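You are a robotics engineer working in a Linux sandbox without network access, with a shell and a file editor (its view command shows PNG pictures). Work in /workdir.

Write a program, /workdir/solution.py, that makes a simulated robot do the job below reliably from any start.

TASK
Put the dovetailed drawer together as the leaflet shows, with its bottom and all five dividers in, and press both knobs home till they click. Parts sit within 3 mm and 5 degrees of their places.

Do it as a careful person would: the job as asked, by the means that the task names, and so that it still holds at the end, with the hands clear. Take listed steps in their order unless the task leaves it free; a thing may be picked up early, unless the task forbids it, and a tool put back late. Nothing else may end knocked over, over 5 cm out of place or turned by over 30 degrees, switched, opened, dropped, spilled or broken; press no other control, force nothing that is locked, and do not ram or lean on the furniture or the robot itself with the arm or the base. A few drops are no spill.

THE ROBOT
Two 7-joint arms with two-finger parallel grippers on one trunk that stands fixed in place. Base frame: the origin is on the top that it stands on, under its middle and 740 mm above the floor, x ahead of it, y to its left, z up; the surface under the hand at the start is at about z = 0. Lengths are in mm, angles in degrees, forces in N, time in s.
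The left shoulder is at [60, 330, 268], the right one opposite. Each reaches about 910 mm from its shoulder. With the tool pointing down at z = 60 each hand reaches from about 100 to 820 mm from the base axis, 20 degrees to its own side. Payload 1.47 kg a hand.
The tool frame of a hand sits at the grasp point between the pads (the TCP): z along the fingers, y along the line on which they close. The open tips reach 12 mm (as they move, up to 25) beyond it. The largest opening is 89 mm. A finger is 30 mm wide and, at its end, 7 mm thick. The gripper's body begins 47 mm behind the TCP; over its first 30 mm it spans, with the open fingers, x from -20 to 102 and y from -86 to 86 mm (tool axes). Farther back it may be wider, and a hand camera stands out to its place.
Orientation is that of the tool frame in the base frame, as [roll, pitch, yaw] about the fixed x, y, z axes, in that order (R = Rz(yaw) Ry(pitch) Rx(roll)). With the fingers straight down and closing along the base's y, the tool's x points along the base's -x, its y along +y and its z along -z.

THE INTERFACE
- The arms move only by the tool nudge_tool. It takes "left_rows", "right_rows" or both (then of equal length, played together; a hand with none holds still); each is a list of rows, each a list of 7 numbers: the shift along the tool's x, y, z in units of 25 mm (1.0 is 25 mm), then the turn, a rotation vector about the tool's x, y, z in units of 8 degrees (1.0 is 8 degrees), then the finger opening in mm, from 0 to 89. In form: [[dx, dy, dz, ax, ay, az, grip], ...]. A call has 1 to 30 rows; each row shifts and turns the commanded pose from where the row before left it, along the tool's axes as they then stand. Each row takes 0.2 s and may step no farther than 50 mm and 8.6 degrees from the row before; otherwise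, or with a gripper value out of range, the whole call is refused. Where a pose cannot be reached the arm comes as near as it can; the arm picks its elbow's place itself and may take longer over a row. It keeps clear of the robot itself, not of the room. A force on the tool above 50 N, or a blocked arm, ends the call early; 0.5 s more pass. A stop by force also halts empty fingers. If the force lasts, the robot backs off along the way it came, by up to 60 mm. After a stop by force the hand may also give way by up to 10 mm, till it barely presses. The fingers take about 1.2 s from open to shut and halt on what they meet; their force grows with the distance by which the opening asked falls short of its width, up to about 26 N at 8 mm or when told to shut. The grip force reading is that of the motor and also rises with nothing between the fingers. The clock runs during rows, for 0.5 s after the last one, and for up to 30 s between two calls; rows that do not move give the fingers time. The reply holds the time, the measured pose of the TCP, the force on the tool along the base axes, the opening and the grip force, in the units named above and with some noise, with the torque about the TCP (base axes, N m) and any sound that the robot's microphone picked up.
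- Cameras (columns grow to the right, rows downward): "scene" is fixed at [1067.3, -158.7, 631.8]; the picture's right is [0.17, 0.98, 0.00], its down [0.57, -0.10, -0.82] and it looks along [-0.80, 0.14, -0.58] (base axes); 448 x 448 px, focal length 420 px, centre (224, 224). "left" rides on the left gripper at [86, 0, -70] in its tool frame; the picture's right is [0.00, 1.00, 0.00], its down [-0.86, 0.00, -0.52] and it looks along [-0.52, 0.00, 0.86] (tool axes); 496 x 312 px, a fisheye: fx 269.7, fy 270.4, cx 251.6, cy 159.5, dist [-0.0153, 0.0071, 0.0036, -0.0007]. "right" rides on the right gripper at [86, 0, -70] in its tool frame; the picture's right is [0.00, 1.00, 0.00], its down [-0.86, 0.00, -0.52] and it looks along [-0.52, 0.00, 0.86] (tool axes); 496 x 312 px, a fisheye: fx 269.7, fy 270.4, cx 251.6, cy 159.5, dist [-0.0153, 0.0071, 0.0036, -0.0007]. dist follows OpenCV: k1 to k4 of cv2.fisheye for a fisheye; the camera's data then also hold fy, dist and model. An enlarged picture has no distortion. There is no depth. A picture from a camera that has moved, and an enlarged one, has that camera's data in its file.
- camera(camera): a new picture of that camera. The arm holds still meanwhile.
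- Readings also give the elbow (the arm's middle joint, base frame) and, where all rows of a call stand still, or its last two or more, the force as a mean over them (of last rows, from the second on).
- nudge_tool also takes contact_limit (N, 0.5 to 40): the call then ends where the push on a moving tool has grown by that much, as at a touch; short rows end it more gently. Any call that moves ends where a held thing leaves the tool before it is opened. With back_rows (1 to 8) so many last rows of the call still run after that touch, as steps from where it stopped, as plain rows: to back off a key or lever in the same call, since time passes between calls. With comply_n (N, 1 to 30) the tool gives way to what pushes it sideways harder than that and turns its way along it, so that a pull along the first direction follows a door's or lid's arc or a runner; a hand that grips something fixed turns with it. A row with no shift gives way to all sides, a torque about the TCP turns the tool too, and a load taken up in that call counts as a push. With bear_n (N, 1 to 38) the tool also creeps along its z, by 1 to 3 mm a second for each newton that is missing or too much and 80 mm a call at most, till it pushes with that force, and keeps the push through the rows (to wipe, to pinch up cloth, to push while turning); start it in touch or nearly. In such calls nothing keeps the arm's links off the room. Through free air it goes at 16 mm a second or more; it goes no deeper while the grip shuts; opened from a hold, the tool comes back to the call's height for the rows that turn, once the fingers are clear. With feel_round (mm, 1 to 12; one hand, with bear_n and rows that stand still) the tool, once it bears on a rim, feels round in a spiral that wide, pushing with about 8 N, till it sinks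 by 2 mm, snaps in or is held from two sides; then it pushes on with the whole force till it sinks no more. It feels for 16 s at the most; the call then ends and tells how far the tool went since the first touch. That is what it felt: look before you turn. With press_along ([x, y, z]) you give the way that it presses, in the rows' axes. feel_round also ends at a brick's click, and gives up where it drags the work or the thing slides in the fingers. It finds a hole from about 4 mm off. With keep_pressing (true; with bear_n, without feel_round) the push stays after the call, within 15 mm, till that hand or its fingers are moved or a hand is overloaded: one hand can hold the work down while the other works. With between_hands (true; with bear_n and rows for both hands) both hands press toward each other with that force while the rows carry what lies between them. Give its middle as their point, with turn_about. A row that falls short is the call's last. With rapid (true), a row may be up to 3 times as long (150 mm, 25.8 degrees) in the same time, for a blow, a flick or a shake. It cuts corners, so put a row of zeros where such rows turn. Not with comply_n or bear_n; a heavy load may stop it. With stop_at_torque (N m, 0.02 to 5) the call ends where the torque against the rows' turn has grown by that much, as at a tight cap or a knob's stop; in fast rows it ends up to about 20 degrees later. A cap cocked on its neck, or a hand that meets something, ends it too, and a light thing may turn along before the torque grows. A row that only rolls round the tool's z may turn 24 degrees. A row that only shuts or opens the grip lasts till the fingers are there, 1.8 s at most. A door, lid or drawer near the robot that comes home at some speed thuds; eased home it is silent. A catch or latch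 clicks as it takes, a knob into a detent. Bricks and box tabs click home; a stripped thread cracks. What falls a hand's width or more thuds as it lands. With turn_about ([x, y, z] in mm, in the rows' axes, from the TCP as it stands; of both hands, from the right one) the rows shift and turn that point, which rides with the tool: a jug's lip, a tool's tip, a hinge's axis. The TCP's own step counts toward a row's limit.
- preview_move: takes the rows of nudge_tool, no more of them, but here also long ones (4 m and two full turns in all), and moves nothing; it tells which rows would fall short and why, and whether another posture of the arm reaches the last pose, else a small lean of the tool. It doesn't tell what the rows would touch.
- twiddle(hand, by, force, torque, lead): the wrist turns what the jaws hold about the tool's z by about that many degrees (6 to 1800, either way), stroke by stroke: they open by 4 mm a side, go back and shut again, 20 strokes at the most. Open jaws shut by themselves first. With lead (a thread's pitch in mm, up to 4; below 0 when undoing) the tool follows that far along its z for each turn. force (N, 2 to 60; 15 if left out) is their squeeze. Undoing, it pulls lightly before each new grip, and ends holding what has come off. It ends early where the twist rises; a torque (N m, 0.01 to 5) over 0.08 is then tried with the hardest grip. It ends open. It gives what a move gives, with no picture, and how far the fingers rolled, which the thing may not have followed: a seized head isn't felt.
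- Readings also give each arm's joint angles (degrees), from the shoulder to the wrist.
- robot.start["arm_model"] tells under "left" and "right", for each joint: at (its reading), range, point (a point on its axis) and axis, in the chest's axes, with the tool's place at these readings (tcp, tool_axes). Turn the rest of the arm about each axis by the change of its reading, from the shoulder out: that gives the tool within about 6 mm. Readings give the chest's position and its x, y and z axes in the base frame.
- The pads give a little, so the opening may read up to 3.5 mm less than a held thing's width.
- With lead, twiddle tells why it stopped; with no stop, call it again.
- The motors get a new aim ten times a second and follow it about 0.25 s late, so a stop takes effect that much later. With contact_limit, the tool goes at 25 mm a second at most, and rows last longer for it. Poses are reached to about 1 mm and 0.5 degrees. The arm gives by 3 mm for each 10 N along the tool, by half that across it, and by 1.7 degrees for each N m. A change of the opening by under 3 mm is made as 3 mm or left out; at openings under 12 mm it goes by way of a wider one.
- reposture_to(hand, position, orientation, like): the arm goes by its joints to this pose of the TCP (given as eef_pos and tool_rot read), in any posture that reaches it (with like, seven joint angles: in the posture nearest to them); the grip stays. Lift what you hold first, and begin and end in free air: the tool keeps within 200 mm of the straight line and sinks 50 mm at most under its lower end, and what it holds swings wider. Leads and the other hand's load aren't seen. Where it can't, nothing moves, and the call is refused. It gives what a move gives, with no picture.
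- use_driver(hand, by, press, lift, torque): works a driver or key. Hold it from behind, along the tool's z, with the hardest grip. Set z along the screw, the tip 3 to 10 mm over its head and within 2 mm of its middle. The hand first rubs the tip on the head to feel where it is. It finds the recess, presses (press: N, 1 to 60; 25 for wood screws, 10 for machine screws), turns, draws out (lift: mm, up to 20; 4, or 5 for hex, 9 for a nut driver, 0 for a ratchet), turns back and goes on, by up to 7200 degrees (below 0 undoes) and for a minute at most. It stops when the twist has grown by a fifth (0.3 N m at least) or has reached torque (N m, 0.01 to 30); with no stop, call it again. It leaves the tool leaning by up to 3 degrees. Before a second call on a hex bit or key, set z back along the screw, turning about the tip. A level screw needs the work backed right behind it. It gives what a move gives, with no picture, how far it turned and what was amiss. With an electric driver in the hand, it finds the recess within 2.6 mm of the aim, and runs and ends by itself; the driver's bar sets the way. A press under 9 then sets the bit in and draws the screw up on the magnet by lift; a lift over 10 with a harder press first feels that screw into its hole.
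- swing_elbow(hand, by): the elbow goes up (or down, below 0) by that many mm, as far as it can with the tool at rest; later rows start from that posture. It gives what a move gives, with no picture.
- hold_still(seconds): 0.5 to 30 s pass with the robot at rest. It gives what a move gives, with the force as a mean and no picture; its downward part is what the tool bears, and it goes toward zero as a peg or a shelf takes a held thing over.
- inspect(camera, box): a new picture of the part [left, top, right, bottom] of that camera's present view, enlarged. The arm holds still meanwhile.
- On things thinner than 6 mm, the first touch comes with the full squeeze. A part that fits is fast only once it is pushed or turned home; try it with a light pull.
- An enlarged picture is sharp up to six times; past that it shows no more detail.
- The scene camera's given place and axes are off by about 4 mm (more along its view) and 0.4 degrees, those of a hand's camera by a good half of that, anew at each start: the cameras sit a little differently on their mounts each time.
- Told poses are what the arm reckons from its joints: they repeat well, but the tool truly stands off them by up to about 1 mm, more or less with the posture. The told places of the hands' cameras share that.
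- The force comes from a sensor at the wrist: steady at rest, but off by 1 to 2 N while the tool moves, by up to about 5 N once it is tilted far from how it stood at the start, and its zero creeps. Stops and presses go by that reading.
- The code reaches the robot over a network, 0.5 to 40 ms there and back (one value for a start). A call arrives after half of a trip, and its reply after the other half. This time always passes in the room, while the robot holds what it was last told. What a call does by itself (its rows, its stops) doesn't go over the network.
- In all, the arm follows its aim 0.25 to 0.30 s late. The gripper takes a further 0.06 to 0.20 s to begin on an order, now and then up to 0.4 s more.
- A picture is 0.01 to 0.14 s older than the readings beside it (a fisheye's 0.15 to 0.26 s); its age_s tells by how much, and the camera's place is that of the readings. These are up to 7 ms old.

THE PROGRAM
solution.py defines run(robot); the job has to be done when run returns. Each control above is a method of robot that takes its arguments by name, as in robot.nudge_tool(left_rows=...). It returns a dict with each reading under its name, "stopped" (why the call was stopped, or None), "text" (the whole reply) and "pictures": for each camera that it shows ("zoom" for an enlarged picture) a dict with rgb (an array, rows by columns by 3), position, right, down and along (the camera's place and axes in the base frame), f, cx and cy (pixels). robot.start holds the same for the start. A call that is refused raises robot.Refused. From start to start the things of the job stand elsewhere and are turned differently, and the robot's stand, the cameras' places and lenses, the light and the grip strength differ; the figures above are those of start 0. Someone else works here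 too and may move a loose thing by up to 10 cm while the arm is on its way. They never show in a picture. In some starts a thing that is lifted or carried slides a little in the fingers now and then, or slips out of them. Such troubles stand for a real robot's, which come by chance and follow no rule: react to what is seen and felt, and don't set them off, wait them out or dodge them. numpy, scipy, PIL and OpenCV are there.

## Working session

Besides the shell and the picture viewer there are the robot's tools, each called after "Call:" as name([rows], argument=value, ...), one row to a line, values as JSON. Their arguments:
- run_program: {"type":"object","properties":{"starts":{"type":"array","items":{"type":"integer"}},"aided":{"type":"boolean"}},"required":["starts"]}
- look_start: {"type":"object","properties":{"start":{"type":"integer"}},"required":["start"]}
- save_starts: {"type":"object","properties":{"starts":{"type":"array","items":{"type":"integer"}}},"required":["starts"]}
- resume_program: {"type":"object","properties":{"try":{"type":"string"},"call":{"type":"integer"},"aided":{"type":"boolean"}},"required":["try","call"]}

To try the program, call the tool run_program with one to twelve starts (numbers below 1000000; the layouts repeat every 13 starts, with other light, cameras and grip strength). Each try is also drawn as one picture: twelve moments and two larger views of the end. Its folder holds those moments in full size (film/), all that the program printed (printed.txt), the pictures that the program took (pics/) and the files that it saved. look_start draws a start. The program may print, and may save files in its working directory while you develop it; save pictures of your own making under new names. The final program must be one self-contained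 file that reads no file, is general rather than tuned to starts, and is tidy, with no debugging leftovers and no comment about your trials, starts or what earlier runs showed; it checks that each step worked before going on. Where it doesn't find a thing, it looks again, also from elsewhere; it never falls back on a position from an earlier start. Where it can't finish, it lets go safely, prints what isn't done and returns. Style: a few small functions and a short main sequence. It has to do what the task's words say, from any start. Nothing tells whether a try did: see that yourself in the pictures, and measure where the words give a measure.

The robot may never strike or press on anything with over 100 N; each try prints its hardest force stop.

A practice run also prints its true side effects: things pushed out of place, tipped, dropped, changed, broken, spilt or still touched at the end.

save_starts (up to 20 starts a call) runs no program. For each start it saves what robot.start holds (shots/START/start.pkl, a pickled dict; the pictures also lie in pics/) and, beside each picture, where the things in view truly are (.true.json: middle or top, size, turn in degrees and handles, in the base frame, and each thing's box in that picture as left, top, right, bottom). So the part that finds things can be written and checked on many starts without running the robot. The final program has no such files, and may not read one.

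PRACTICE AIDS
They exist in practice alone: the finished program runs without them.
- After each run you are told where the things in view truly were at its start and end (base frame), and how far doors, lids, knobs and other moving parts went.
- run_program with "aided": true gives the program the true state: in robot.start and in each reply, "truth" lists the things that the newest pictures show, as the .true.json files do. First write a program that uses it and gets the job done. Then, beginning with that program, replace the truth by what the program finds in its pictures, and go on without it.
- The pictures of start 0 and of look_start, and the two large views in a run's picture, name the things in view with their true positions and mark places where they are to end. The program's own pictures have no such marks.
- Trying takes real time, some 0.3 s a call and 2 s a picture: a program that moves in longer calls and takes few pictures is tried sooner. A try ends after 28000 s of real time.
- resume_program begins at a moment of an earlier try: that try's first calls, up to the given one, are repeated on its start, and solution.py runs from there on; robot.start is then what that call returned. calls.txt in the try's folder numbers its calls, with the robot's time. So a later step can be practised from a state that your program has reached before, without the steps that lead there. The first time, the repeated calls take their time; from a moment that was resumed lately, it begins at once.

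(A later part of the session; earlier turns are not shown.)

```bash
cd /workdir && cat dev/lg.sh; for s in 39 41 42; do echo == $s; grep -h REFUSED runs/027_start$s/log.txt | cut -c1-420 | awk '!a[$1]++' | head -12; done
```

```text
#!/bin/bash
# lg.sh run from to [pattern] : log lines between two call numbers, shortened
awk -v a=$2 -v b=$3 '$1+0>=a && $1+0<=b' /workdir/runs/$1/log.txt | grep -E "${4:-.}" | sed -E 's/the force on the tool changed by as much as was asked.*/TOUCH/; s/ limNone//; s/ +/ /g; s/\[ /[/g; s/ views;/v/; s/moved //g; s/stopped in row/@/' | cut -c1-${W:-210}
== 39
240 395s REFUSED reposture_to it found no way there; nothing moved [75.4 25.3 -1.8 88.7  0.9 66.  -1.8] [ 33.9  -6.5   1.5 129.7   0.2  56.8 -60.7]
242 398s REFUSED reposture_to it found no way there; nothing moved [75.4 25.3 -1.8 88.7  0.9 66.  -1.8] [ 61.6  19.5   3.6  95.    5.3  65.2 -24.4]
244 403s REFUSED reposture_to it found no way there; nothing moved [75.4 25.3 -1.8 88.7  0.9 66.  -1.8] [ 58.7  13.7 -14.   96.7  -6.7  77.5  15.2]
253 422s REFUSED reposture_to it found no way there; nothing moved [75.4 25.3 -1.8 88.7  0.9 66.  -1.8] [65.  32.3  4.3 89.2  4.  42.  20.8]
254 424s REFUSED reposture_to it found no way there; nothing moved [  5.4 -10.8  17.5 103.6  12.3  76.6  87.5] [63.4 21.8  4.9 89.2  4.2 52.5 20.7]
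263 444s REFUSED reposture_to it found no way there; nothing moved [ 50.6  28.2  29.6  88.3 -14.7  67.3   7.8] [11.3  4.7 35.  98.2 -3.4 78.4 57. ]
265 448s REFUSED reposture_to it found no way there; nothing moved [ 50.6  28.2  29.6  88.3 -14.7  67.3   7.8] [39.8 25.2 33.  83.8 -5.1 73.8 20.8]
268 455s REFUSED reposture_to it found no way there; nothing moved [ 50.6  28.2  29.6  88.3 -14.7  67.3   7.8] [44.1 23.5 18.  86.4 -0.5 84.4 11.1]
273 463s REFUSED reposture_to it found no way there; nothing moved [ 50.6  28.2  29.6  88.3 -14.7  67.3   7.8] [53.4 12.3  6.2 87.  -1.5 68.   1.8]
434 756s REFUSED reposture_to it found no way there; nothing moved [ 96.7  28.1 -28.9  88.3  14.2  67.4 -10. ] [ 27.7  -7.5   2.5 130.8   0.7  56.9  15.1]
436 759s REFUSED reposture_to it found no way there; nothing moved [ 96.7  28.1 -28.9  88.3  14.2  67.4 -10. ] [ 73.4  21.  -13.6  94.7  13.9  66.4  -4.1]
438 765s REFUSED reposture_to it found no way there; nothing moved [ 96.7  28.1 -28.9  88.3  14.2  67.4 -10. ] [ 84.4  13.1 -40.3  86.2  28.   86.   -0.6]
== 41
775 925s REFUSED reposture_to it found no way there; nothing moved [142.8  58.6 -45.3 101.1 -26.5  86.9 133.5] [ 76.1  42.3 -64.3  81.  -31.   58.4 118.1]
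786 941s REFUSED reposture_to it found no way there; nothing moved [133.7  29.6 -37.8 111.6 -30.1  92.3 127.1] [116.2   0.8 -22.2 122.  -33.5  97.8 120.7]
== 42
142 275s REFUSED reposture_to it found no way there; nothing moved [ 37.1 -42.3   6.6 181.   47.5  71.1   6.2] [-11.  -13.6  -0.7 141.1   5.2  45.6 -32.8]
223 392s REFUSED reposture_to it found no way there; nothing moved [137.3   8.1 -11.3 100.2 -42.   93.9 123.7] [121.5 -37.9  26.8  94.8 -45.8 102.2 112.5]
226 397s REFUSED reposture_to it found no way there; nothing moved [146.8  52.  -47.6 106.1 -34.8  82.6 132.6] [154.8  26.1 -22.3  82.2 -25.  112.9 128.4]
230 403s REFUSED reposture_to it found no way there; nothing moved [146.8  52.  -47.6 106.1 -34.8  82.6 132.6] [164.   23.8 -36.2  97.  -38.7  86.6 114.5]
231 405s REFUSED reposture_to it found no way there; nothing moved [133.1 -13.7  -8.  106.8 -13.   93.2  79.8] [164.   23.8 -36.2  96.9 -38.7  86.6 114.5]
824 1043s REFUSED reposture_to it found no way there; nothing moved [ 28.8 -65.7  55.2  90.5 -42.3  85.  139.9] [ 33.6 -63.9  28.1 102.2 -22.1  86.9 148.6]
987 1232s REFUSED reposture_to it found no way there; nothing moved [ 20.2  17.6 113.8 181.   66.1 148.2 161. ] [ 28.4  18.6 120.3 153.6  53.6 111.2 163.4]
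988 1234s REFUSED reposture_to it found no way there; nothing moved [-16.8  28.8 100.9 166.8  49.6  89.  131.9] [  6.8  24.7 109.4 160.2  51.1  99.4 147.9]
989 1236s REFUSED reposture_to it found no way there; nothing moved [-32.5  22.7  97.5 161.6  43.1 138.9 144.5] [-13.2  24.2 103.6 160.9  47.  118.7 146.7]
1001 1258s REFUSED reposture_to it found no way there; nothing moved [ 28.6 -65.7  55.3  90.7 -42.3  84.9 139.8] [ 33.8 -64.   28.2 102.3 -22.2  86.9 148.4]
1005 1265s REFUSED reposture_to it found no way there; nothing moved [-22.9 -61.9  25.3  80.5  -0.6  77.8 151.4] [ 10.  -64.4  26.   63.2 -22.   79.2 133.7]
1189 1602s REFUSED reposture_to it found no way there; nothing moved [ 78.6 -33.9  -6.9 147.   -6.8 114.5  49. ] [ 45.3 -41.8   2.2 141.2   7.2 111.2  86.9]
```

View /workdir/runs/027_start39/film.png

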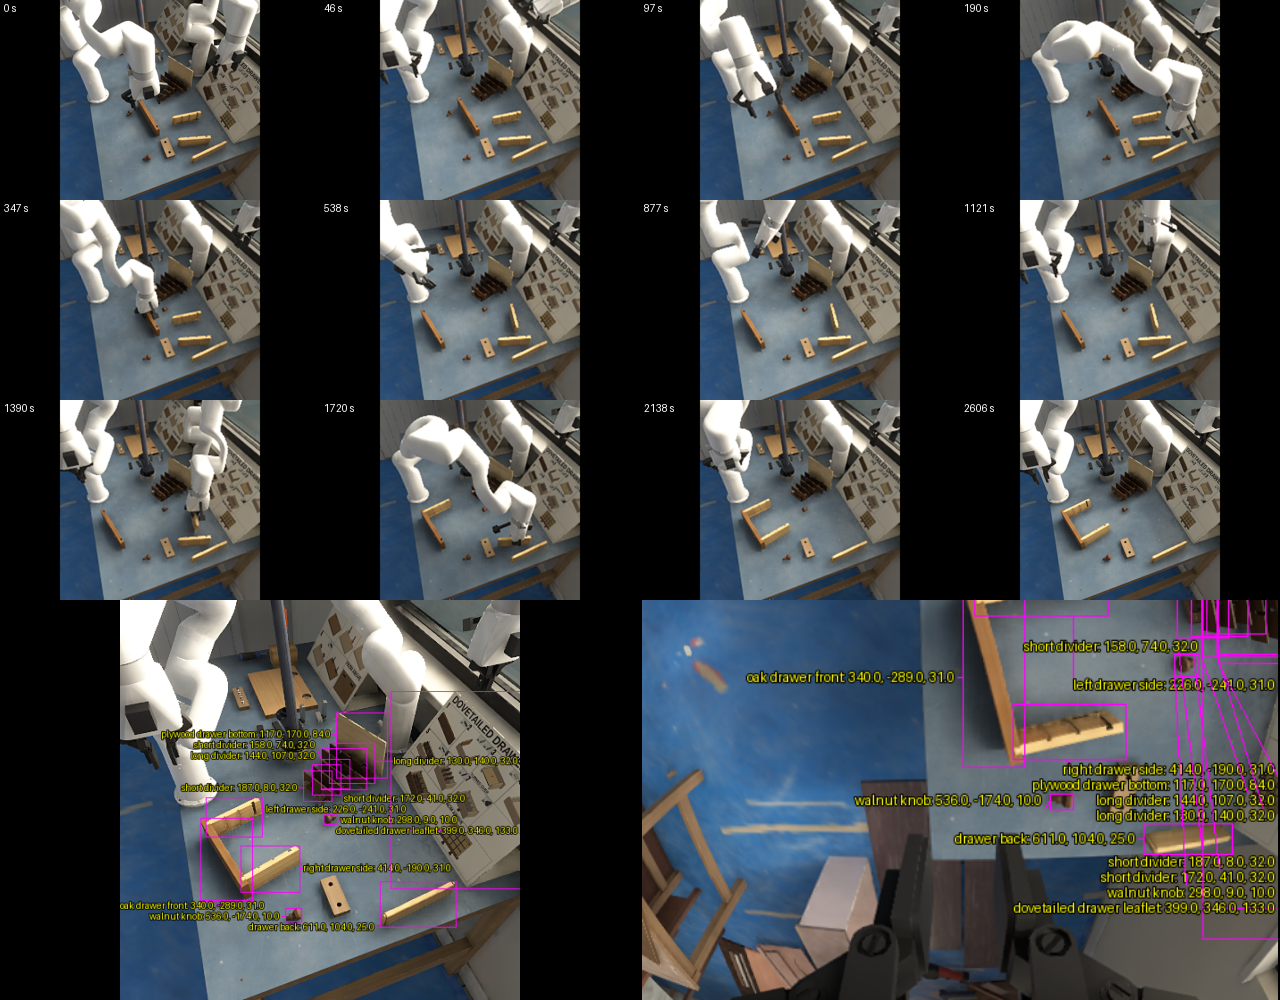

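```bash
cd /workdir && W=230 dev/lg.sh 027_start39 215 276 'nudge|repos|REFUSED|>>|Setback' | head -80
```

```text
217 368s >> drop_in left side
217 368s >> pick left left side
218 370s nudge l n1 pos [349.7 329.6 400.2] rot [-179.9 0. -179.9] F [-0.2 0.1 0. ] M [-0.01, -0.03, 0.0] o 32.0 
219 372s repos r n0 pos [352.5 -327. 271.1] rot [-178.6 -0.9 -53.2] F [0.7 -0.8 -0.3] M [0.11, 0.1, 0.0] o 29.5 
220 373s repos r n0 pos [350.5 -340. 345.8] rot [-178.5 0.9 -118.1] F [0.5 -0.9 -0.3] M [0.14, 0.07, 0.0] o 29.5 
221 375s repos r n0 pos [350.2 -329.3 399.9] rot [180. 0. 179.9] F [0.7 -0.7 -0.4] M [0.1, 0.09, -0.01] o 29.5 
222 377s repos l n0 pos [383.2 304.5 377.7] rot [179. 3.7 111.6] F [-0.7 -0.1 0.2] M [0.01, -0.1, 0.01] o 32.0 
223 379s repos l n0 pos [417.3 251. 331.1] rot [175.8 1.7 43.4] F [-0.5 0.2 0.2] M [-0.02, -0.08, 0.01] o 32.0 
224 381s repos l n0 pos [429.4 172.5 267.8] rot [176.9 -1.5 -25.8] F [-0.4 0.1 0.2] M [-0.01, -0.07, 0.01] o 32.0 
225 382s repos l n0 pos [406.8 84. 194.4] rot [180. 0. -96.1] F [-0.3 -0.1 0. ] M [0.03, -0.05, 0.01] o 32.0 
230 385s nudge l n4 pos [406.6 84.5 100.6] rot [179.9 0. -96. ] F [-0.5 -0.1 0.3] M [0.02, -0.08, 0.0] o 32.0 
235 387s nudge l n1 pos [406.1 84.3 94.7] rot [180. 0. -95.9] F [-0.2 -0.2 0.3] M [0.02, -0.04, 0.0] o 32.0 
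236 390s nudge l n11 lim5 pos [406.3 84.1 65.3] rot [180. 0. -96.] F [-0.2 0. 0.2] M [0.0, -0.04, 0.0] o 32.0 
237 390s nudge l n1 pos [406.2 84.2 65.3] rot [180. 0. -96.] F [-0.3 0. 0.2] M [0.0, -0.05, 0.0] o 32.0 
238 392s nudge l n1 pos [406.3 84.2 65.3] rot [180. 0. -96.] F [0. 0. 0.3] M [-0.02, -0.05, 0.0] o 14.0 
239 393s nudge l n5 pos [406.8 84.1 90.1] rot [180. 0. -96.] F [-0.4 0. -0.6] M [0.0, -0.07, 0.0] o 14.0 
240 395s nudge l n4 pos [405.5 84.5 195.2] rot [179.9 0. -95.9] F [-0.3 0. -0.6] M [0.01, -0.06, 0.0] o 14.0 
240 395s REFUSED reposture_to it found no way there; nothing [75.4 25.3 -1.8 88.7 0.9 66. -1.8] [33.9 -6.5 1.5 129.7 0.2 56.8 -60.7]
241 397s repos l n0 pos [361.5 -88. 215.7] rot [176.2 -4. -93.6] F [-0.5 0. -0.5] M [0.01, -0.08, 0.01] o 14.0 
242 398s repos l n0 pos [283.2 -193.6 210.4] rot [174.6 -2.7 -87. ] F [-0.3 0. -0.8] M [0.0, -0.06, 0.01] o 14.0 
242 398s REFUSED reposture_to it found no way there; nothing [75.4 25.3 -1.8 88.7 0.9 66. -1.8] [61.6 19.5 3.6 95. 5.3 65.2 -24.4]
243 402s repos l n0 pos [275.5 -100.3 325. ] rot [-170. 6. -78.7] F [-0.3 -0.1 -0.9] M [0.02, -0.05, -0.01] o 14.0 
244 403s repos l n0 pos [439.9 -11.5 244.5] rot [-168.7 4.9 -31. ] F [0.2 0.2 -0.5] M [-0.04, 0.02, 0.0] o 14.0 
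244 403s REFUSED reposture_to it found no way there; nothing [75.4 25.3 -1.8 88.7 0.9 66. -1.8] [58.7 13.7 -14. 96.7 -6.7 77.5 15.2]
245 412s repos l n0 pos [457.3 -85.3 212.7] rot [179.2 -10.1 -9.2] F [-0.3 -0.3 -0.5] M [0.04, -0.05, 0.0] o 14.0 
246 413s repos l n0 pos [468.4 -139.8 203.4] rot [158.9 -12.9 17.1] F [-0.9 -0.4 -0.8] M [0.05, -0.14, 0.06] o 14.0 
247 414s repos l n0 pos [476. -170.8 212.1] rot [139.5 -1.4 41.5] F [-1.3 -0.7 -1. ] M [0.06, -0.18, 0.15] o 14.0 
248 415s repos l n0 pos [477.4 -175.5 234.8] rot [125.4 19.3 57.8] F [-1.6 -1. -1. ] M [0.05, -0.18, 0.25] o 14.0 
249 417s repos l n0 pos [523.1 -236.3 187.4] rot [121.3 16.1 52.3] F [-1.6 -1. -1.3] M [0.02, -0.2, 0.25] o 14.0 
250 418s repos l n0 pos [597.3 -244.5 138.9] rot [117.1 20.5 53.9] F [-1.8 -1.2 -1. ] M [0.04, -0.17, 0.31] o 14.0 
251 420s repos l n0 pos [494.7 -315.3 139.2] rot [129.8 -1.6 26.4] F [-1. -0.8 -1.2] M [0.05, -0.16, 0.19] o 14.0 
252 421s repos l n0 pos [388.9 -333.7 143.9] rot [149. -14.6 -7.1] F [-1.5 -0.6 -0.5] M [0.1, -0.2, 0.14] o 14.0 
253 422s repos l n0 pos [296.4 -304.2 161. ] rot [168.6 -13.2 -43.6] F [-0.9 -0.1 -0.6] M [0.02, -0.15, 0.05] o 14.0 
253 422s REFUSED reposture_to it found no way there; nothing [75.4 25.3 -1.8 88.7 0.9 66. -1.8] [65. 32.3 4.3 89.2 4. 42. 20.8]
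253 422s Setback: the left arm is refused its way. @253
253 422s >> stand_clear
254 424s nudge l n7 pos [293.6 -274.5 256.3] rot [168.6 -13.2 -43.5] F [-1. -0.1 -0.5] M [0.02, -0.16, 0.06] o 14.0 
254 424s REFUSED reposture_to it found no way there; nothing [5.4 -10.8 17.5 103.6 12.3 76.6 87.5] [63.4 21.8 4.9 89.2 4.2 52.5 20.7]
254 424s REFUSED reposture_to it found no way there; nothing [45.1 13.4 10.1 90.1 9.6 61.9 41.3] [63.4 21.8 4.9 89.2 4.2 52.5 20.7]
254 424s REFUSED reposture_to it found no way there; nothing [39.5 6.1 1.2 82.1 11.9 65.1 37.3] [63.4 21.8 4.9 89.2 4.2 52.5 20.7]
254 424s REFUSED reposture_to it found no way there; nothing [47.4 -5.7 8.2 91.1 -7.6 78.9 39.9] [63.4 21.8 4.9 89.2 4.2 52.5 20.7]
254 424s Setback: the left arm is refused its way. @254
254 424s >> stand_clear
254 424s REFUSED reposture_to it found no way there; nothing [5.4 -10.8 17.5 103.6 12.3 76.6 87.5] [63.4 21.8 4.9 89.2 4.2 52.5 20.7]
254 424s REFUSED reposture_to it found no way there; nothing [45.1 13.4 10.1 90.1 9.6 61.9 41.3] [63.4 21.8 4.9 89.2 4.2 52.5 20.7]
254 424s REFUSED reposture_to it found no way there; nothing [39.5 6.1 1.2 82.1 11.9 65.1 37.3] [63.4 21.8 4.9 89.2 4.2 52.5 20.7]
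255 432s repos l n0 pos [364.3 -65.1 454.5] rot [176.6 -17.2 -15.8] F [-0.6 -0.3 -0.6] M [0.04, -0.09, 0.02] o 14.0 
256 433s repos l n0 pos [298.6 190.8 579.1] rot [178.2 -28.1 25. ] F [-0.3 -0.3 -0.8] M [0.05, -0.04, 0.02] o 14.0 
257 435s repos l n0 pos [200.2 242.8 622.9] rot [162.9 -34.3 53.5] F [-0.2 -0.7 -1.1] M [0.1, -0.04, 0.04] o 14.0 
258 436s repos l n0 pos [99.8 226.9 617.9] rot [146.6 -38.5 83.6] F [0.2 -0.7 -1.5] M [0.12, -0.03, 0.05] o 14.0 
259 437s repos l n0 pos [214.9 228.3 555.1] rot [151.5 -19.3 109. ] F [-0.1 -0.5 -0.9] M [0.07, 0.0, 0.01] o 14.0 
260 438s repos l n0 pos [300.3 270. 477.9] rot [163.2 -4.6 140.7] F [-0.2 -0.4 -0.7] M [0.04, 0.0, 0.0] o 14.0 
261 440s repos l n0 pos [349.8 329.5 400.5] rot [-179.9 -0.1 179.9] F [-0.5 -0.1 -0.5] M [0.01, -0.08, 0.0] o 14.0 
261 440s >> drop_in left side
262 442s repos l n0 pos [425.6 203.7 382. ] rot [-179.6 -0.9 95. ] F [-0.1 -0.6 -0.6] M [0.05, -0.05, -0.01] o 14.0 
263 444s repos l n0 pos [414.9 -18.8 313.2] rot [-179.3 -0.3 10. ] F [-0.5 0. -0.3] M [0.0, -0.08, 0.0] o 14.0 
263 444s REFUSED reposture_to it found no way there; nothing [50.6 28.2 29.6 88.3 -14.7 67.3 7.8] [11.3 4.7 35. 98.2 -3.4 78.4 57. ]
264 446s repos l n0 pos [346.1 -146.2 299. ] rot [172.9 4. -23.5] F [-0.7 0.2 -0.2] M [-0.03, -0.12, 0.01] o 14.0 
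265 448s repos l n0 pos [274.9 -217.1 257.1] rot [171.7 1.9 -50.9] F [-0.4 0.1 -0.2] M [0.0, -0.07, 0.01] o 14.0 
265 448s REFUSED reposture_to it found no way there; nothing [50.6 28.2 29.6 88.3 -14.7 67.3 7.8] [39.8 25.2 33. 83.8 -5.1 73.8 20.8]
266 451s repos l n0 pos [364.4 -102. 524.9] rot [156.6 -5.6 -34.9] F [-1.1 -0.1 -0.3] M [0.04, -0.2, 0.06] o 14.0 
267 453s repos l n0 pos [353.7 -31.3 275.7] rot [170.9 28. -32.2] F [-0.3 0.4 -0.1] M [-0.06, -0.09, 0.03] o 14.0 
268 455s repos l n0 pos [315.3 -131. 223.4] rot [175.9 14.3 -51. ] F [-0.3 0.1 -0.4] M [-0.02, -0.05, 0.0] o 14.0 
268 455s REFUSED reposture_to it found no way there; nothing [50.6 28.2 29.6 88.3 -14.7 67.3 7.8] [44.1 23.5 18. 86.4 -0.5 84.4 11.1]
269 458s repos l n0 pos [473.8 -59.7 554.1] rot [176.5 -31.6 -50.8] F [-0.2 -0.6 -0.6] M [0.09, -0.08, 0.06] o 14.0 
270 460s repos l n0 pos [434.5 226.6 887.6] rot [-131.4 -71.2 -89.3] F [-1.2 -1.4 -1. ] M [-0.01, -0.09, 0.29] o 14.0 
271 461s repos l n0 pos [506.3 158.1 654.8] rot [141.8 -43.5 -10.6] F [-1.8 -1.1 -0.8] M [0.08, -0.2, 0.28] o 14.0 
272 462s repos l n0 pos [462.9 -46. 512.7] rot [168.3 -29.6 -38.8] F [-1. -0.4 -0.4] M [0.07, -0.14, 0.08] o 14.0 
273 463s repos l n0 pos [367.1 -177.3 341.2] rot [179.8 -12.8 -57.9] F [-0.8 -0.6 -0.5] M [0.08, -0.13, 0.04] o 14.0 
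273 463s REFUSED reposture_to it found no way there; nothing [50.6 28.2 29.6 88.3 -14.7 67.3 7.8] [53.4 12.3 6.2 87. -1.5 68. 1.8]
273 463s Setback: the left arm is refused its way. @273
273 463s >> stand_clear
274 465s repos l n0 pos [454.7 51.1 405.1] rot [169.7 -2.4 21. ] F [-0.4 -0.3 -0.4] M [0.05, -0.07, 0.02] o 14.0 
275 468s repos l n0 pos [421.3 228.6 426.2] rot [175.4 5.3 99. ] F [-0.4 -0.2 -0.2] M [0.04, -0.07, 0.0] o 14.0 
276 469s repos l n0 pos [350.3 329.3 400.3] rot [-180. -0.1 179.9] F [-0.2 -0.1 -0.3] M [0.02, -0.06, 0.0] o 14.0 
276 469s >> set_aside left
276 469s >> put_down left
```

```bash
cd /workdir && grep -n ">> slide_in" runs/027_start4[0-4]/log.txt; W=250 dev/lg.sh 027_start43 520 640 'nudge|LEFT|FEEL|Setback|FIT' | cut -c1-250 | head -90
```

```text
runs/027_start40/log.txt:258:338 488s >> slide_in_bottom bottom
runs/027_start40/log.txt:518:559 774s >> slide_in_bottom bottom
runs/027_start40/log.txt:871:936 1435s >> slide_in_bottom bottom
runs/027_start40/log.txt:1056:1189 1948s >> slide_in_bottom bottom
runs/027_start40/log.txt:1227:1431 2428s >> slide_in_bottom bottom
runs/027_start40/log.txt:1404:1680 2886s >> slide_in_bottom bottom
runs/027_start40/log.txt:1565:1915 3324s >> slide_in_bottom bottom
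runs/027_start40/log.txt:1724:2145 3764s >> slide_in_bottom bottom
runs/027_start40/log.txt:1894:2386 4224s >> slide_in_bottom bottom
runs/027_start40/log.txt:2083:2642 4733s >> slide_in_bottom bottom
runs/027_start41/log.txt:235:309 436s >> slide_in_bottom bottom
runs/027_start42/log.txt:307:368 547s >> slide_in_bottom bottom
runs/027_start43/log.txt:301:375 518s >> slide_in_bottom bottom
runs/027_start43/log.txt:674:641 858s >> slide_in_bottom bottom
runs/027_start43/log.txt:678:641 858s >> slide_in_bottom bottom
runs/027_start43/log.txt:682:641 858s >> slide_in_bottom bottom
runs/027_start43/log.txt:686:641 858s >> slide_in_bottom bottom
runs/027_start43/log.txt:690:641 858s >> slide_in_bottom bottom
runs/027_start43/log.txt:694:641 858s >> slide_in_bottom bottom
runs/027_start43/log.txt:698:641 858s >> slide_in_bottom bottom
runs/027_start43/log.txt:702:641 858s >> slide_in_bottom bottom
runs/027_start43/log.txt:706:641 858s >> slide_in_bottom bottom
runs/027_start44/log.txt:276:358 538s >> slide_in_bottom bottom
runs/027_start44/log.txt:346:415 613s >> slide_in_bottom bottom
runs/027_start44/log.txt:753:658 915s >> slide_in_bottom bottom
runs/027_start44/log.txt:757:658 915s >> slide_in_bottom bottom
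runs/027_start44/log.txt:761:658 915s >> slide_in_bottom bottom
runs/027_start44/log.txt:765:658 915s >> slide_in_bottom bottom
runs/027_start44/log.txt:769:658 915s >> slide_in_bottom bottom
runs/027_start44/log.txt:773:658 915s >> slide_in_bottom bottom
runs/027_start44/log.txt:777:658 915s >> slide_in_bottom bottom
runs/027_start44/log.txt:781:658 915s >> slide_in_bottom bottom
520 670s nudge l n1 pos [345.3 137.9 201.1] rot [128.7 0. -15.5] F [0.4 -0.1 0.1] M [0.06, -0.02, -0.04] o 4.9 
528 672s FIT#44 6v drawer: [0.3 -1.2 0.4 -0.9 0. 0.3]; witness: [-0. -0.9 0.4 -0. 0.1 -0.2]; left side: [0. -0. 0.7 -0.2 0.3 -0. ]; right side: [0. -0. -0.3 0.1 -0.9 -0.1]; bottom: [0. -0.1 0.2 0.1 0.1 0. ];
528 672s FIT#45 6v drawer: [0.4 0.3 0. -0.9 -0.1 0. ]; witness: [-1. -0.7 1.5 0.4 -0.1 -0.3]; left side: [0. -0. -1. 0.6 1.1 1.4]; right side: [0. -0. -0.4 -0.2 -1. 0.1]; bottom: [0.5 -0.3 -0.7 0.2 0.4 0.2];
528 672s FIT#46 6v drawer: [0. 0.3 -0.1 -0.1 -0. -0.1]; witness: [-0.1 -0.1 0.3 0.1 -0.1 -0. ]; left side: [0. -0. -0.1 0. -0.2 -0.1]; right side: [0. -0. -0.1 -0. -0.2 0. ]; bottom: [-0. -0. -0.7 0.1 0. 0. ];
529 676s nudge l n1 pos [342.5 141.2 195.8] rot [127.2 -1.6 -16.2] F [0.2 -0.1 -0.3] M [0.0, -0.02, 0.0] o 4.9 
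530 676s nudge l n1 pos [342.5 141.7 195.3] rot [127.2 -1.6 -16.2] F [0.4 -0.2 -0.2] M [0.03, -0.01, -0.03] o 4.9 
538 678s FIT#47 6v drawer: [-0.4 0.5 -0.4 -0. 0.2 -0.1]; witness: [-0.4 0. 0.5 -0. -0.1 0.1]; left side: [0. 0. 0.1 0. 0. 0.3]; right side: [0. -0. 0. -0.1 0.1 -0.1]; bottom: [0. -0. -0.9 0.1 -0.2 0. ];
539 680s nudge l n1 pos [341.4 141.3 195.4] rot [127.2 -1.6 -16.2] F [0.4 -0.2 0.1] M [0.07, -0.03, 0.0] o 4.9 
540 680s nudge l n1 pos [341.9 142.1 195. ] rot [127.2 -1.6 -16.2] F [0.5 -0.3 0. ] M [0.06, -0.02, -0.02] o 4.9 
541 681s nudge l n1 pos [341.9 142.1 194.7] rot [127.2 -1.6 -16.2] F [0.5 -0.2 0.1] M [0.07, -0.02, -0.03] o 4.9 
542 682s nudge l n1 pos [342.3 143. 195. ] rot [127.2 -1.6 -16.2] F [0.4 -0.2 -0.4] M [0.02, 0.0, -0.02] o 4.9 
543 682s nudge l n1 pos [342.3 143. 195.2] rot [127.2 -1.6 -16.2] F [0.5 -0.3 -0.1] M [0.05, -0.02, -0.03] o 4.9 
544 683s nudge l n1 pos [343.4 142.6 195.1] rot [127.2 -1.5 -16.2] F [0.3 -0.2 -0.2] M [0.03, -0.02, -0.02] o 4.9 
545 685s nudge l n30 lim5 pos [342.8 139.3 193.4] rot [127.2 -1.8 -16. ] F [0.4 0.3 0.1] M [0.02, -0.08, 0.03] o 4.9 @ 7 (left hand): TOUCH
545 685s LEFT bottom 144.2 [0.4 0.3 0.1]
551 687s FIT#48 4v drawer: [0.4 -2.3 0.7 -0.2 0.1 -0. ]; witness: [2.2 -0.1 -0.4 0.1 -0.2 0.1]; left side: [0. 0. -0.6 0. -0.4 -0.5]; right side: [0. 0. -0.1 -0.1 -0. 0.2]; bottom: [-0.1 -0.1 0.9 -0.1 0.4 0.1];
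551 687s LEFT bottom 145.7 [-2. 148.1 -0.2 -4.6 148. -0.1 0.4 143.4 -0.4 -0.5 143.5 -1.1]
552 692s nudge l n16 pos [341.9 138.5 192.3] rot [127.3 -1.9 -15.7] F [0.7 2.9 1.6] M [-0.02, -0.18, 0.19] o 4.9 
552 692s FEEL 145.7 144.2 [0.7 2.9 1.6]
553 697s nudge l n23 pos [341.7 138.4 192.3] rot [127.3 -1.9 -15.8] F [1. 2.4 0.8] M [-0.01, -0.13, 0.13] o 4.9 
553 697s FEEL 145.7 144.2 [1. 2.4 0.8]
554 702s nudge l n24 pos [341.8 137.8 192.6] rot [127.3 -1.9 -15.8] F [0.8 2.3 1. ] M [0.0, -0.14, 0.15] o 4.9 
554 702s FEEL 145.7 144.0 [0.8 2.3 1. ]
555 709s nudge l n30 pos [341.7 137.7 192.2] rot [127.3 -2. -15.7] F [1.1 2.8 1.5] M [-0.01, -0.15, 0.16] o 4.9 
556 710s nudge l n1 pos [341.7 137.4 192.6] rot [127.3 -1.9 -15.8] F [1.1 2.2 1. ] M [0.02, -0.13, 0.12] o 4.9 
556 710s FEEL 145.7 143.7 [1.1 2.2 1. ]
557 715s nudge l n30 lim5 pos [336.6 119.8 179.2] rot [127.2 -1.8 -16. ] F [0.2 1. 0.3] M [0.05, -0.05, 0.02] o 4.9 @ 22 (left hand): TOUCH
557 715s LEFT bottom 121.1 [0.2 1. 0.3]
563 717s FIT#49 4v drawer: [1.3 0.5 -0.2 -0.2 -0.3 -0.2]; witness: [-0.9 -0.2 -0.1 0.2 0.1 -0.1]; left side: [0. -0. -0.2 -0.1 -0.4 0.2]; right side: [0. -0. -0.2 0.3 0.8 -0.3]; bottom: [0.7 0.1 2.2 0.3 0.2 0. ];
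563 717s FIT#50 4v drawer: [1.2 0.6 -0.1 -0. -0.5 -0.7]; witness: [-0.5 2.7 0.4 -0. 0.1 0.3]; left side: [0. -0. 0.3 0. 0.6 -0.7]; right side: [0. 0. -0.9 0.4 2.4 -3.6]; bottom: [-0.8 0.5 -0.8 -0.8 13.8 -0.5];
563 717s FIT#51 4v drawer: [-0.9 -1.4 0.2 0.1 0.1 0.7]; witness: [0.7 -1.6 -0.9 0.2 0.2 -0.4]; left side: [-0. 0. -0.1 -0.1 -0.5 0.6]; right side: [0. 0. -0. -0.1 -0.6 -0.2]; bottom: [-0.1 -0.2 1. -0. 0.7 0.1];
563 717s LEFT bottom 123.0 [12. 151.7 5.9 -37.2 142.6 11.3 31.7 94.5 6.8 -7.1 89.2 4.9]
564 723s nudge l n16 pos [336.8 119.2 178.3] rot [127.3 -1.7 -16. ] F [0.7 2.9 1.4] M [-0.03, -0.19, 0.24] o 4.9 
564 723s FEEL 123.0 122.0 [0.7 2.9 1.4]
565 728s nudge l n23 pos [336.5 118.8 177.9] rot [127.4 -1.7 -16.1] F [0.6 2.5 1.1] M [0.01, -0.14, 0.18] o 4.9 
565 728s FEEL 123.0 121.5 [0.6 2.5 1.1]
566 734s nudge l n24 pos [336.5 118. 178. ] rot [127.4 -1.5 -16.2] F [0.6 2.2 0.5] M [0.04, -0.09, 0.13] o 4.9 
566 734s FEEL 123.0 120.8 [0.6 2.2 0.5]
567 738s nudge l n30 lim5 pos [333.2 104. 165. ] rot [127.2 0. -18.7] F [-1.4 1.7 0.9] M [-0.08, 0.02, -0.13] o 5.2 @ 18 (left hand): TOUCH
567 738s LEFT bottom 101.1 [-1.4 1.7 0.9]
574 740s FIT#52 5v drawer: [0.6 0.7 -0.2 -0.3 -0.1 -0.2]; witness: [-0.7 0.1 0.5 0.2 -0.1 -0.1]; left side: [0. -0. -0. -0.1 -0.4 0.1]; right side: [0. -0. -0. 0.1 0.3 0.3]; bottom: [1.8 0. 1.6 0.3 2.1 0.1];
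574 740s FIT#53 5v drawer: [0.6 0.8 -0. 0.1 -0.2 -0.5]; witness: [-0.3 1.9 1.1 -0.3 0. 0.2]; left side: [-0. -0. 0.2 -0. 0.7 -0.6]; right side: [-0. -0. -1.3 -0.3 1.8 0.2]; bottom: [-2.2 0.3 -1.8 -0.2 11. -0.3];
574 740s FIT#54 5v drawer: [0.3 0.9 -0. 0.7 -0. -0.1]; witness: [0.1 -0.4 0.2 -0.1 -0. -0.2]; left side: [-0. -0. -0.1 0. 0.3 -0.1]; right side: [-0. 0. -0.2 -0.1 0.8 0.4]; bottom: [-0.5 0.5 0.3 -0.4 1. -0.5];
574 740s LEFT bottom 108.3 [20.1 154.4 11.6 -52.9 133.3 22.8 51.5 62.4 10.9 -14.8 46.1 9.5]
575 746s nudge l n16 pos [335.1 104. 165.4] rot [127.3 -0.1 -18.7] F [-0.5 2.6 1.6] M [-0.08, -0.11, 0.07] o 5.2 
575 746s FEEL 108.3 108.2 [-0.5 2.6 1.6]
576 751s nudge l n23 pos [334.8 103.2 165.3] rot [127.3 -0.1 -18.6] F [-0.3 2.8 1.8] M [-0.1, -0.12, 0.08] o 5.2 
576 751s FEEL 108.3 107.6 [-0.3 2.8 1.8]
577 756s nudge l n24 pos [334. 103.2 164.8] rot [127.3 -0.1 -18.6] F [-0.4 2.3 1.5] M [-0.08, -0.14, 0.09] o 5.2 
577 756s FEEL 108.3 107.2 [-0.4 2.3 1.5]
578 763s nudge l n30 pos [334.2 102.7 164.4] rot [127.3 -0.1 -18.6] F [-0.2 2.6 1.8] M [-0.06, -0.1, 0.06] o 5.2 
579 764s nudge l n1 pos [334.3 102.7 164.4] rot [127.3 -0.1 -18.6] F [-0.1 2.6 1.7] M [-0.07, -0.1, 0.05] o 5.2 
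579 764s FEEL 108.3 106.6 [-0.1 2.6 1.7]
580 767s nudge l n16 pos [385.4 129.8 177.7] rot [121.8 17.1 -43.5] F [0.7 0. -0.1] M [0.02, -0.03, -0.02] o 4.9 
587 769s FIT#55 5v drawer: [0.2 -1. 0.1 -0.3 -0.4 0.4]; witness: [0.6 -0.1 -0. -0.2 -0.1 0.1]; left side: [0. -0. 0.3 -0.2 -0.4 -0. ]; right side: [-0. -0. 0.1 0. -0.1 -0.4]; bottom: [-0.7 0.2 1. 0.3 2. -0.1];
587 769s FIT#56 5v drawer: [0.1 -1. 0.1 -0.5 -0.5 0.4]; witness: [0.4 -0.3 -0.7 -0.2 -0.2 0.1]; left side: [0. 0. 1. -0. -0.1 -0.2]; right side: [-0. 0. -0.1 0.3 0.3 3.9]; bottom: [-1. 0.2 -0.2 0.3 2. -0.2];
587 769s FIT#57 5v drawer: [-0.9 -1.3 0.2 -0.3 -0. 0.2]; witness: [0.9 -0.9 -1.5 -0.1 -0.1 0.1]; left side: [0. -0. -0.1 -0.1 -0.5 0.4]; right side: [0. -0. -0.3 0.2 -0.3 1.3]; bottom: [0.6 0.1 -0.7 0.1 -0.3 -0.1];
588 774s nudge l n2 pos [365. 137.2 174.3] rot [121.3 16.2 -41.4] F [0.7 -0.2 -0.1] M [0.04, -0.01, -0.03] o 4.9 
589 774s nudge l n1 pos [365.3 137.8 174.2] rot [121.3 16.2 -41.5] F [0.6 -0.2 0. ] M [0.04, -0.02, -0.01] o 4.9 
596 776s FIT#58 5v drawer: [0.1 0.7 -0. -0.1 0.1 -0.2]; witness: [-0.7 -0.3 0. -0.3 0.1 0.2]; left side: [0. -0. -0.1 -0. -0.6 1. ]; right side: [0. -0. -0.3 0.1 -0.1 0.4]; bottom: [0.4 0.3 -0.7 0.1 -0.2 -0.1];
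596 776s FIT#59 5v drawer: [-0.9 -1.4 0.5 -0.5 0.1 0. ]; witness: [1. -1. -0.2 0.2 -0. -0.2]; left side: [0. 0. 3.4 -0.7 -2.1 2.2]; right side: [0. 0. 1. 0.2 -2.1 -0.4]; bottom: [0.6 0.2 0.7 0.1 0.6 -0.1];
596 776s FIT#60 5v drawer: [0. -0.1 -0.9 -0.1 0.2 -0. ]; witness: [-0.1 0.3 1. 0.4 0.2 -0.4]; left side: [-0. 0. -1.6 0.2 1.2 -0.1]; right side: [-0. 0. -0.1 0.1 -1. -1.3]; bottom: [-0.4 -0.1 1.5 -0. 0.9 0. ];
597 780s nudge l n1 pos [361.2 133.3 182. ] rot [122.9 16.6 -42.7] F [0.5 0. -0.1] M [0.02, -0.03, 0.01] o 4.9 
604 782s FIT#61 5v drawer: [-0.2 -0.7 0.2 -0. 0.1 0. ]; witness: [0.8 0.3 0. 0.1 -0.1 -0.1]; left side: [0. -0. -1. 0.3 0.2 -1.1]; right side: [0. -0. -0.2 -0.1 0.9 -0.1]; bottom: [-0.2 0.1 0.2 0.1 0.1 -0.1];
605 783s nudge l n1 pos [364.8 133.7 179.3] rot [121.8 16.8 -43.5] F [0.2 -0.3 -0.3] M [-0.03, 0.0, -0.03] o 4.9 
606 784s nudge l n1 pos [364.5 133.8 179.1] rot [121.8 16.8 -43.5] F [0.2 -0.2 -0.2] M [-0.01, -0.02, -0.02] o 4.9 
607 784s nudge l n1 pos [365. 134.6 178.2] rot [121.7 16.7 -43.6] F [-0.2 -0.9 -0.3] M [-0.1, -0.02, -0.06] o 5.2 
608 790s nudge l n30 lim5 pos [360. 117.3 164.6] rot [121.7 17.1 -43.7] F [0.8 1. -0.1] M [-0.03, 0.12, -0.04] o 4.9 @ 24 (left hand): TOUCH
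608 790s LEFT bottom 124.3 [0.8 1. -0.1]
615 792s FIT#62 5v drawer: [-0.4 2.4 0.2 0.9 0.3 0.2]; witness: [-1.8 -1.2 -0.7 0.1 0.2 0.4]; left side: [0. -0. -1.1 -0. 0.2 2.1]; right side: [0. 0. -0.1 0.4 0.1 0.6]; bottom: [-1.1 -0.6 -0.1 -0.2 -2.4 0.3];
615 792s FIT#63 5v drawer: [-1.4 1.5 0.5 0.5 0.2 0.6]; witness: [-1.5 -2.1 -1.5 0.3 0.1 -0. ]; left side: [0. -0. -0.8 0.1 -0.3 2.5]; right side: [0. 0. -0.1 -0.1 -0.5 0.3]; bottom: [3.2 -1.1 -1.5 -0.4 -10.2 0.7];
615 792s FIT#64 5v drawer: [1.1 1. 0. 0.5 -0. -0.1]; witness: [-1. 0.9 -0.3 -0.2 0.4 0.1]; left side: [0. 0. -0.4 0.1 0.4 -0.2]; right side: [0. -0. -0.2 -0.1 -0. 1.1]; bottom: [-0.1 -0. 0.1 0.1 0. 0. ];
615 792s LEFT bottom 129.3 [-17. 111.9 -0.6 13.7 108.6 -2.7 -6.3 147.9 -4.3 29.6 143.4 -10.1]
616 798s nudge l n16 pos [357.1 115.8 163.2] rot [121.7 16.9 -44.1] F [1.5 1.4 0.8] M [0.02, 0.25, -0.22] o 4.9 
616 798s FEEL 129.3 127.6 [1.5 1.4 0.8]
617 804s nudge l n23 pos [355.1 114.3 162.4] rot [121.7 16.9 -44.1] F [1.6 1.4 1.1] M [0.08, 0.19, -0.25] o 4.9 
617 804s FEEL 129.3 125.9 [1.6 1.4 1.1]
618 810s nudge l n30 lim5 pos [345.6 87.4 142.3] rot [123.1 14.9 -40.2] F [4.6 1.6 2.2] M [-0.01, 0.3, -0.12] o 5.2 
619 817s nudge l n30 lim5 pos [335. 61.6 121.9] rot [124.2 12.2 -36.7] F [5.7 0.8 1.7] M [0.03, 0.28, -0.16] o 5.2 
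620 823s nudge l n30 lim5 pos [323.6 34.7 100.7] rot [125.1 10.1 -33.1] F [5.4 0.4 1.1] M [0.15, 0.22, -0.11] o 5.2 
621 827s nudge l n14 lim5 pos [315.1 23.3 90.4] rot [125.6 8.8 -31.8] F [0.7 0.5 -0.1] M [-0.05, -0.01, -0.08] o 5.2 @ 14 (left hand): TOUCH
621 827s LEFT bottom -6.1 [0.7 0.5 -0.1]
629 829s FIT#65 6v drawer: [-0.2 0.7 -0.4 -0.3 0.1 -0.4]; witness: [-0.6 -1. 0.7 0.3 0.2 -0. ]; left side: [0. 0. -0.4 0.1 0.5 -1.6]; right side: [0. 0. -0.2 -0.1 -0.3 0.6]; bottom: [0. 0. 2.1 -0. -0.3 -0.1];
629 829s FIT#66 6v drawer: [-0.6 -0.2 0.8 -0.7 1.4 0.5]; witness: [-0.7 1.3 0.8 -0.1 -0.2 -0.1]; left side: [0. -0. 1.2 0.1 -3.5 0.3]; right side: [-0. 0. -3.8 -0.4 -0.2 2.1]; bottom: [-2.2 4.8 -1.8 0.1 -1.3 0. ];
629 829s FIT#67 6v drawer: [-0.6 -0.1 -0.1 -0.2 0. -0. ]; witness: [0. -0. 0.6 -0. -0.1 -0.1]; left side: [0. 0. 0.1 -0. -0.2 -0.2]; right side: [0. -0. -0.2 -0.1 -0.3 -0.2]; bottom: [-0.8 -0. -1.9 -0. 0. 0. ];
629 829s LEFT bottom -1.9 [-3.3 0.4 4.3 2.5 0.2 6.3 -3.2 -4.3 -3.2 3.6 -4.5 -14.4]
630 837s nudge l n30 pos [330.9 116.8 163. ] rot [126.2 11.3 -26.5] F [0.6 -0.1 -0.2] M [0.0, 0.0, -0.05] o 4.9 
631 839s nudge l n8 pos [335.3 141.4 182.3] rot [126.7 12.5 -25.2] F [0.2 -0.1 -0.3] M [-0.02, -0.02, -0.02] o 4.9 
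632 840s nudge l n3 pos [338.6 157.5 194.2] rot [126.2 12.4 -25.4] F [0.4 0.1 -0.5] M [-0.05, 0.01, -0.01] o 4.9 
633 841s nudge l n3 pos [345.2 167.2 262.2] rot [126.2 12.5 -25.4] F [0.5 -0.3 -0.3] M [-0.01, 0.01, -0.05] o 4.9 
```

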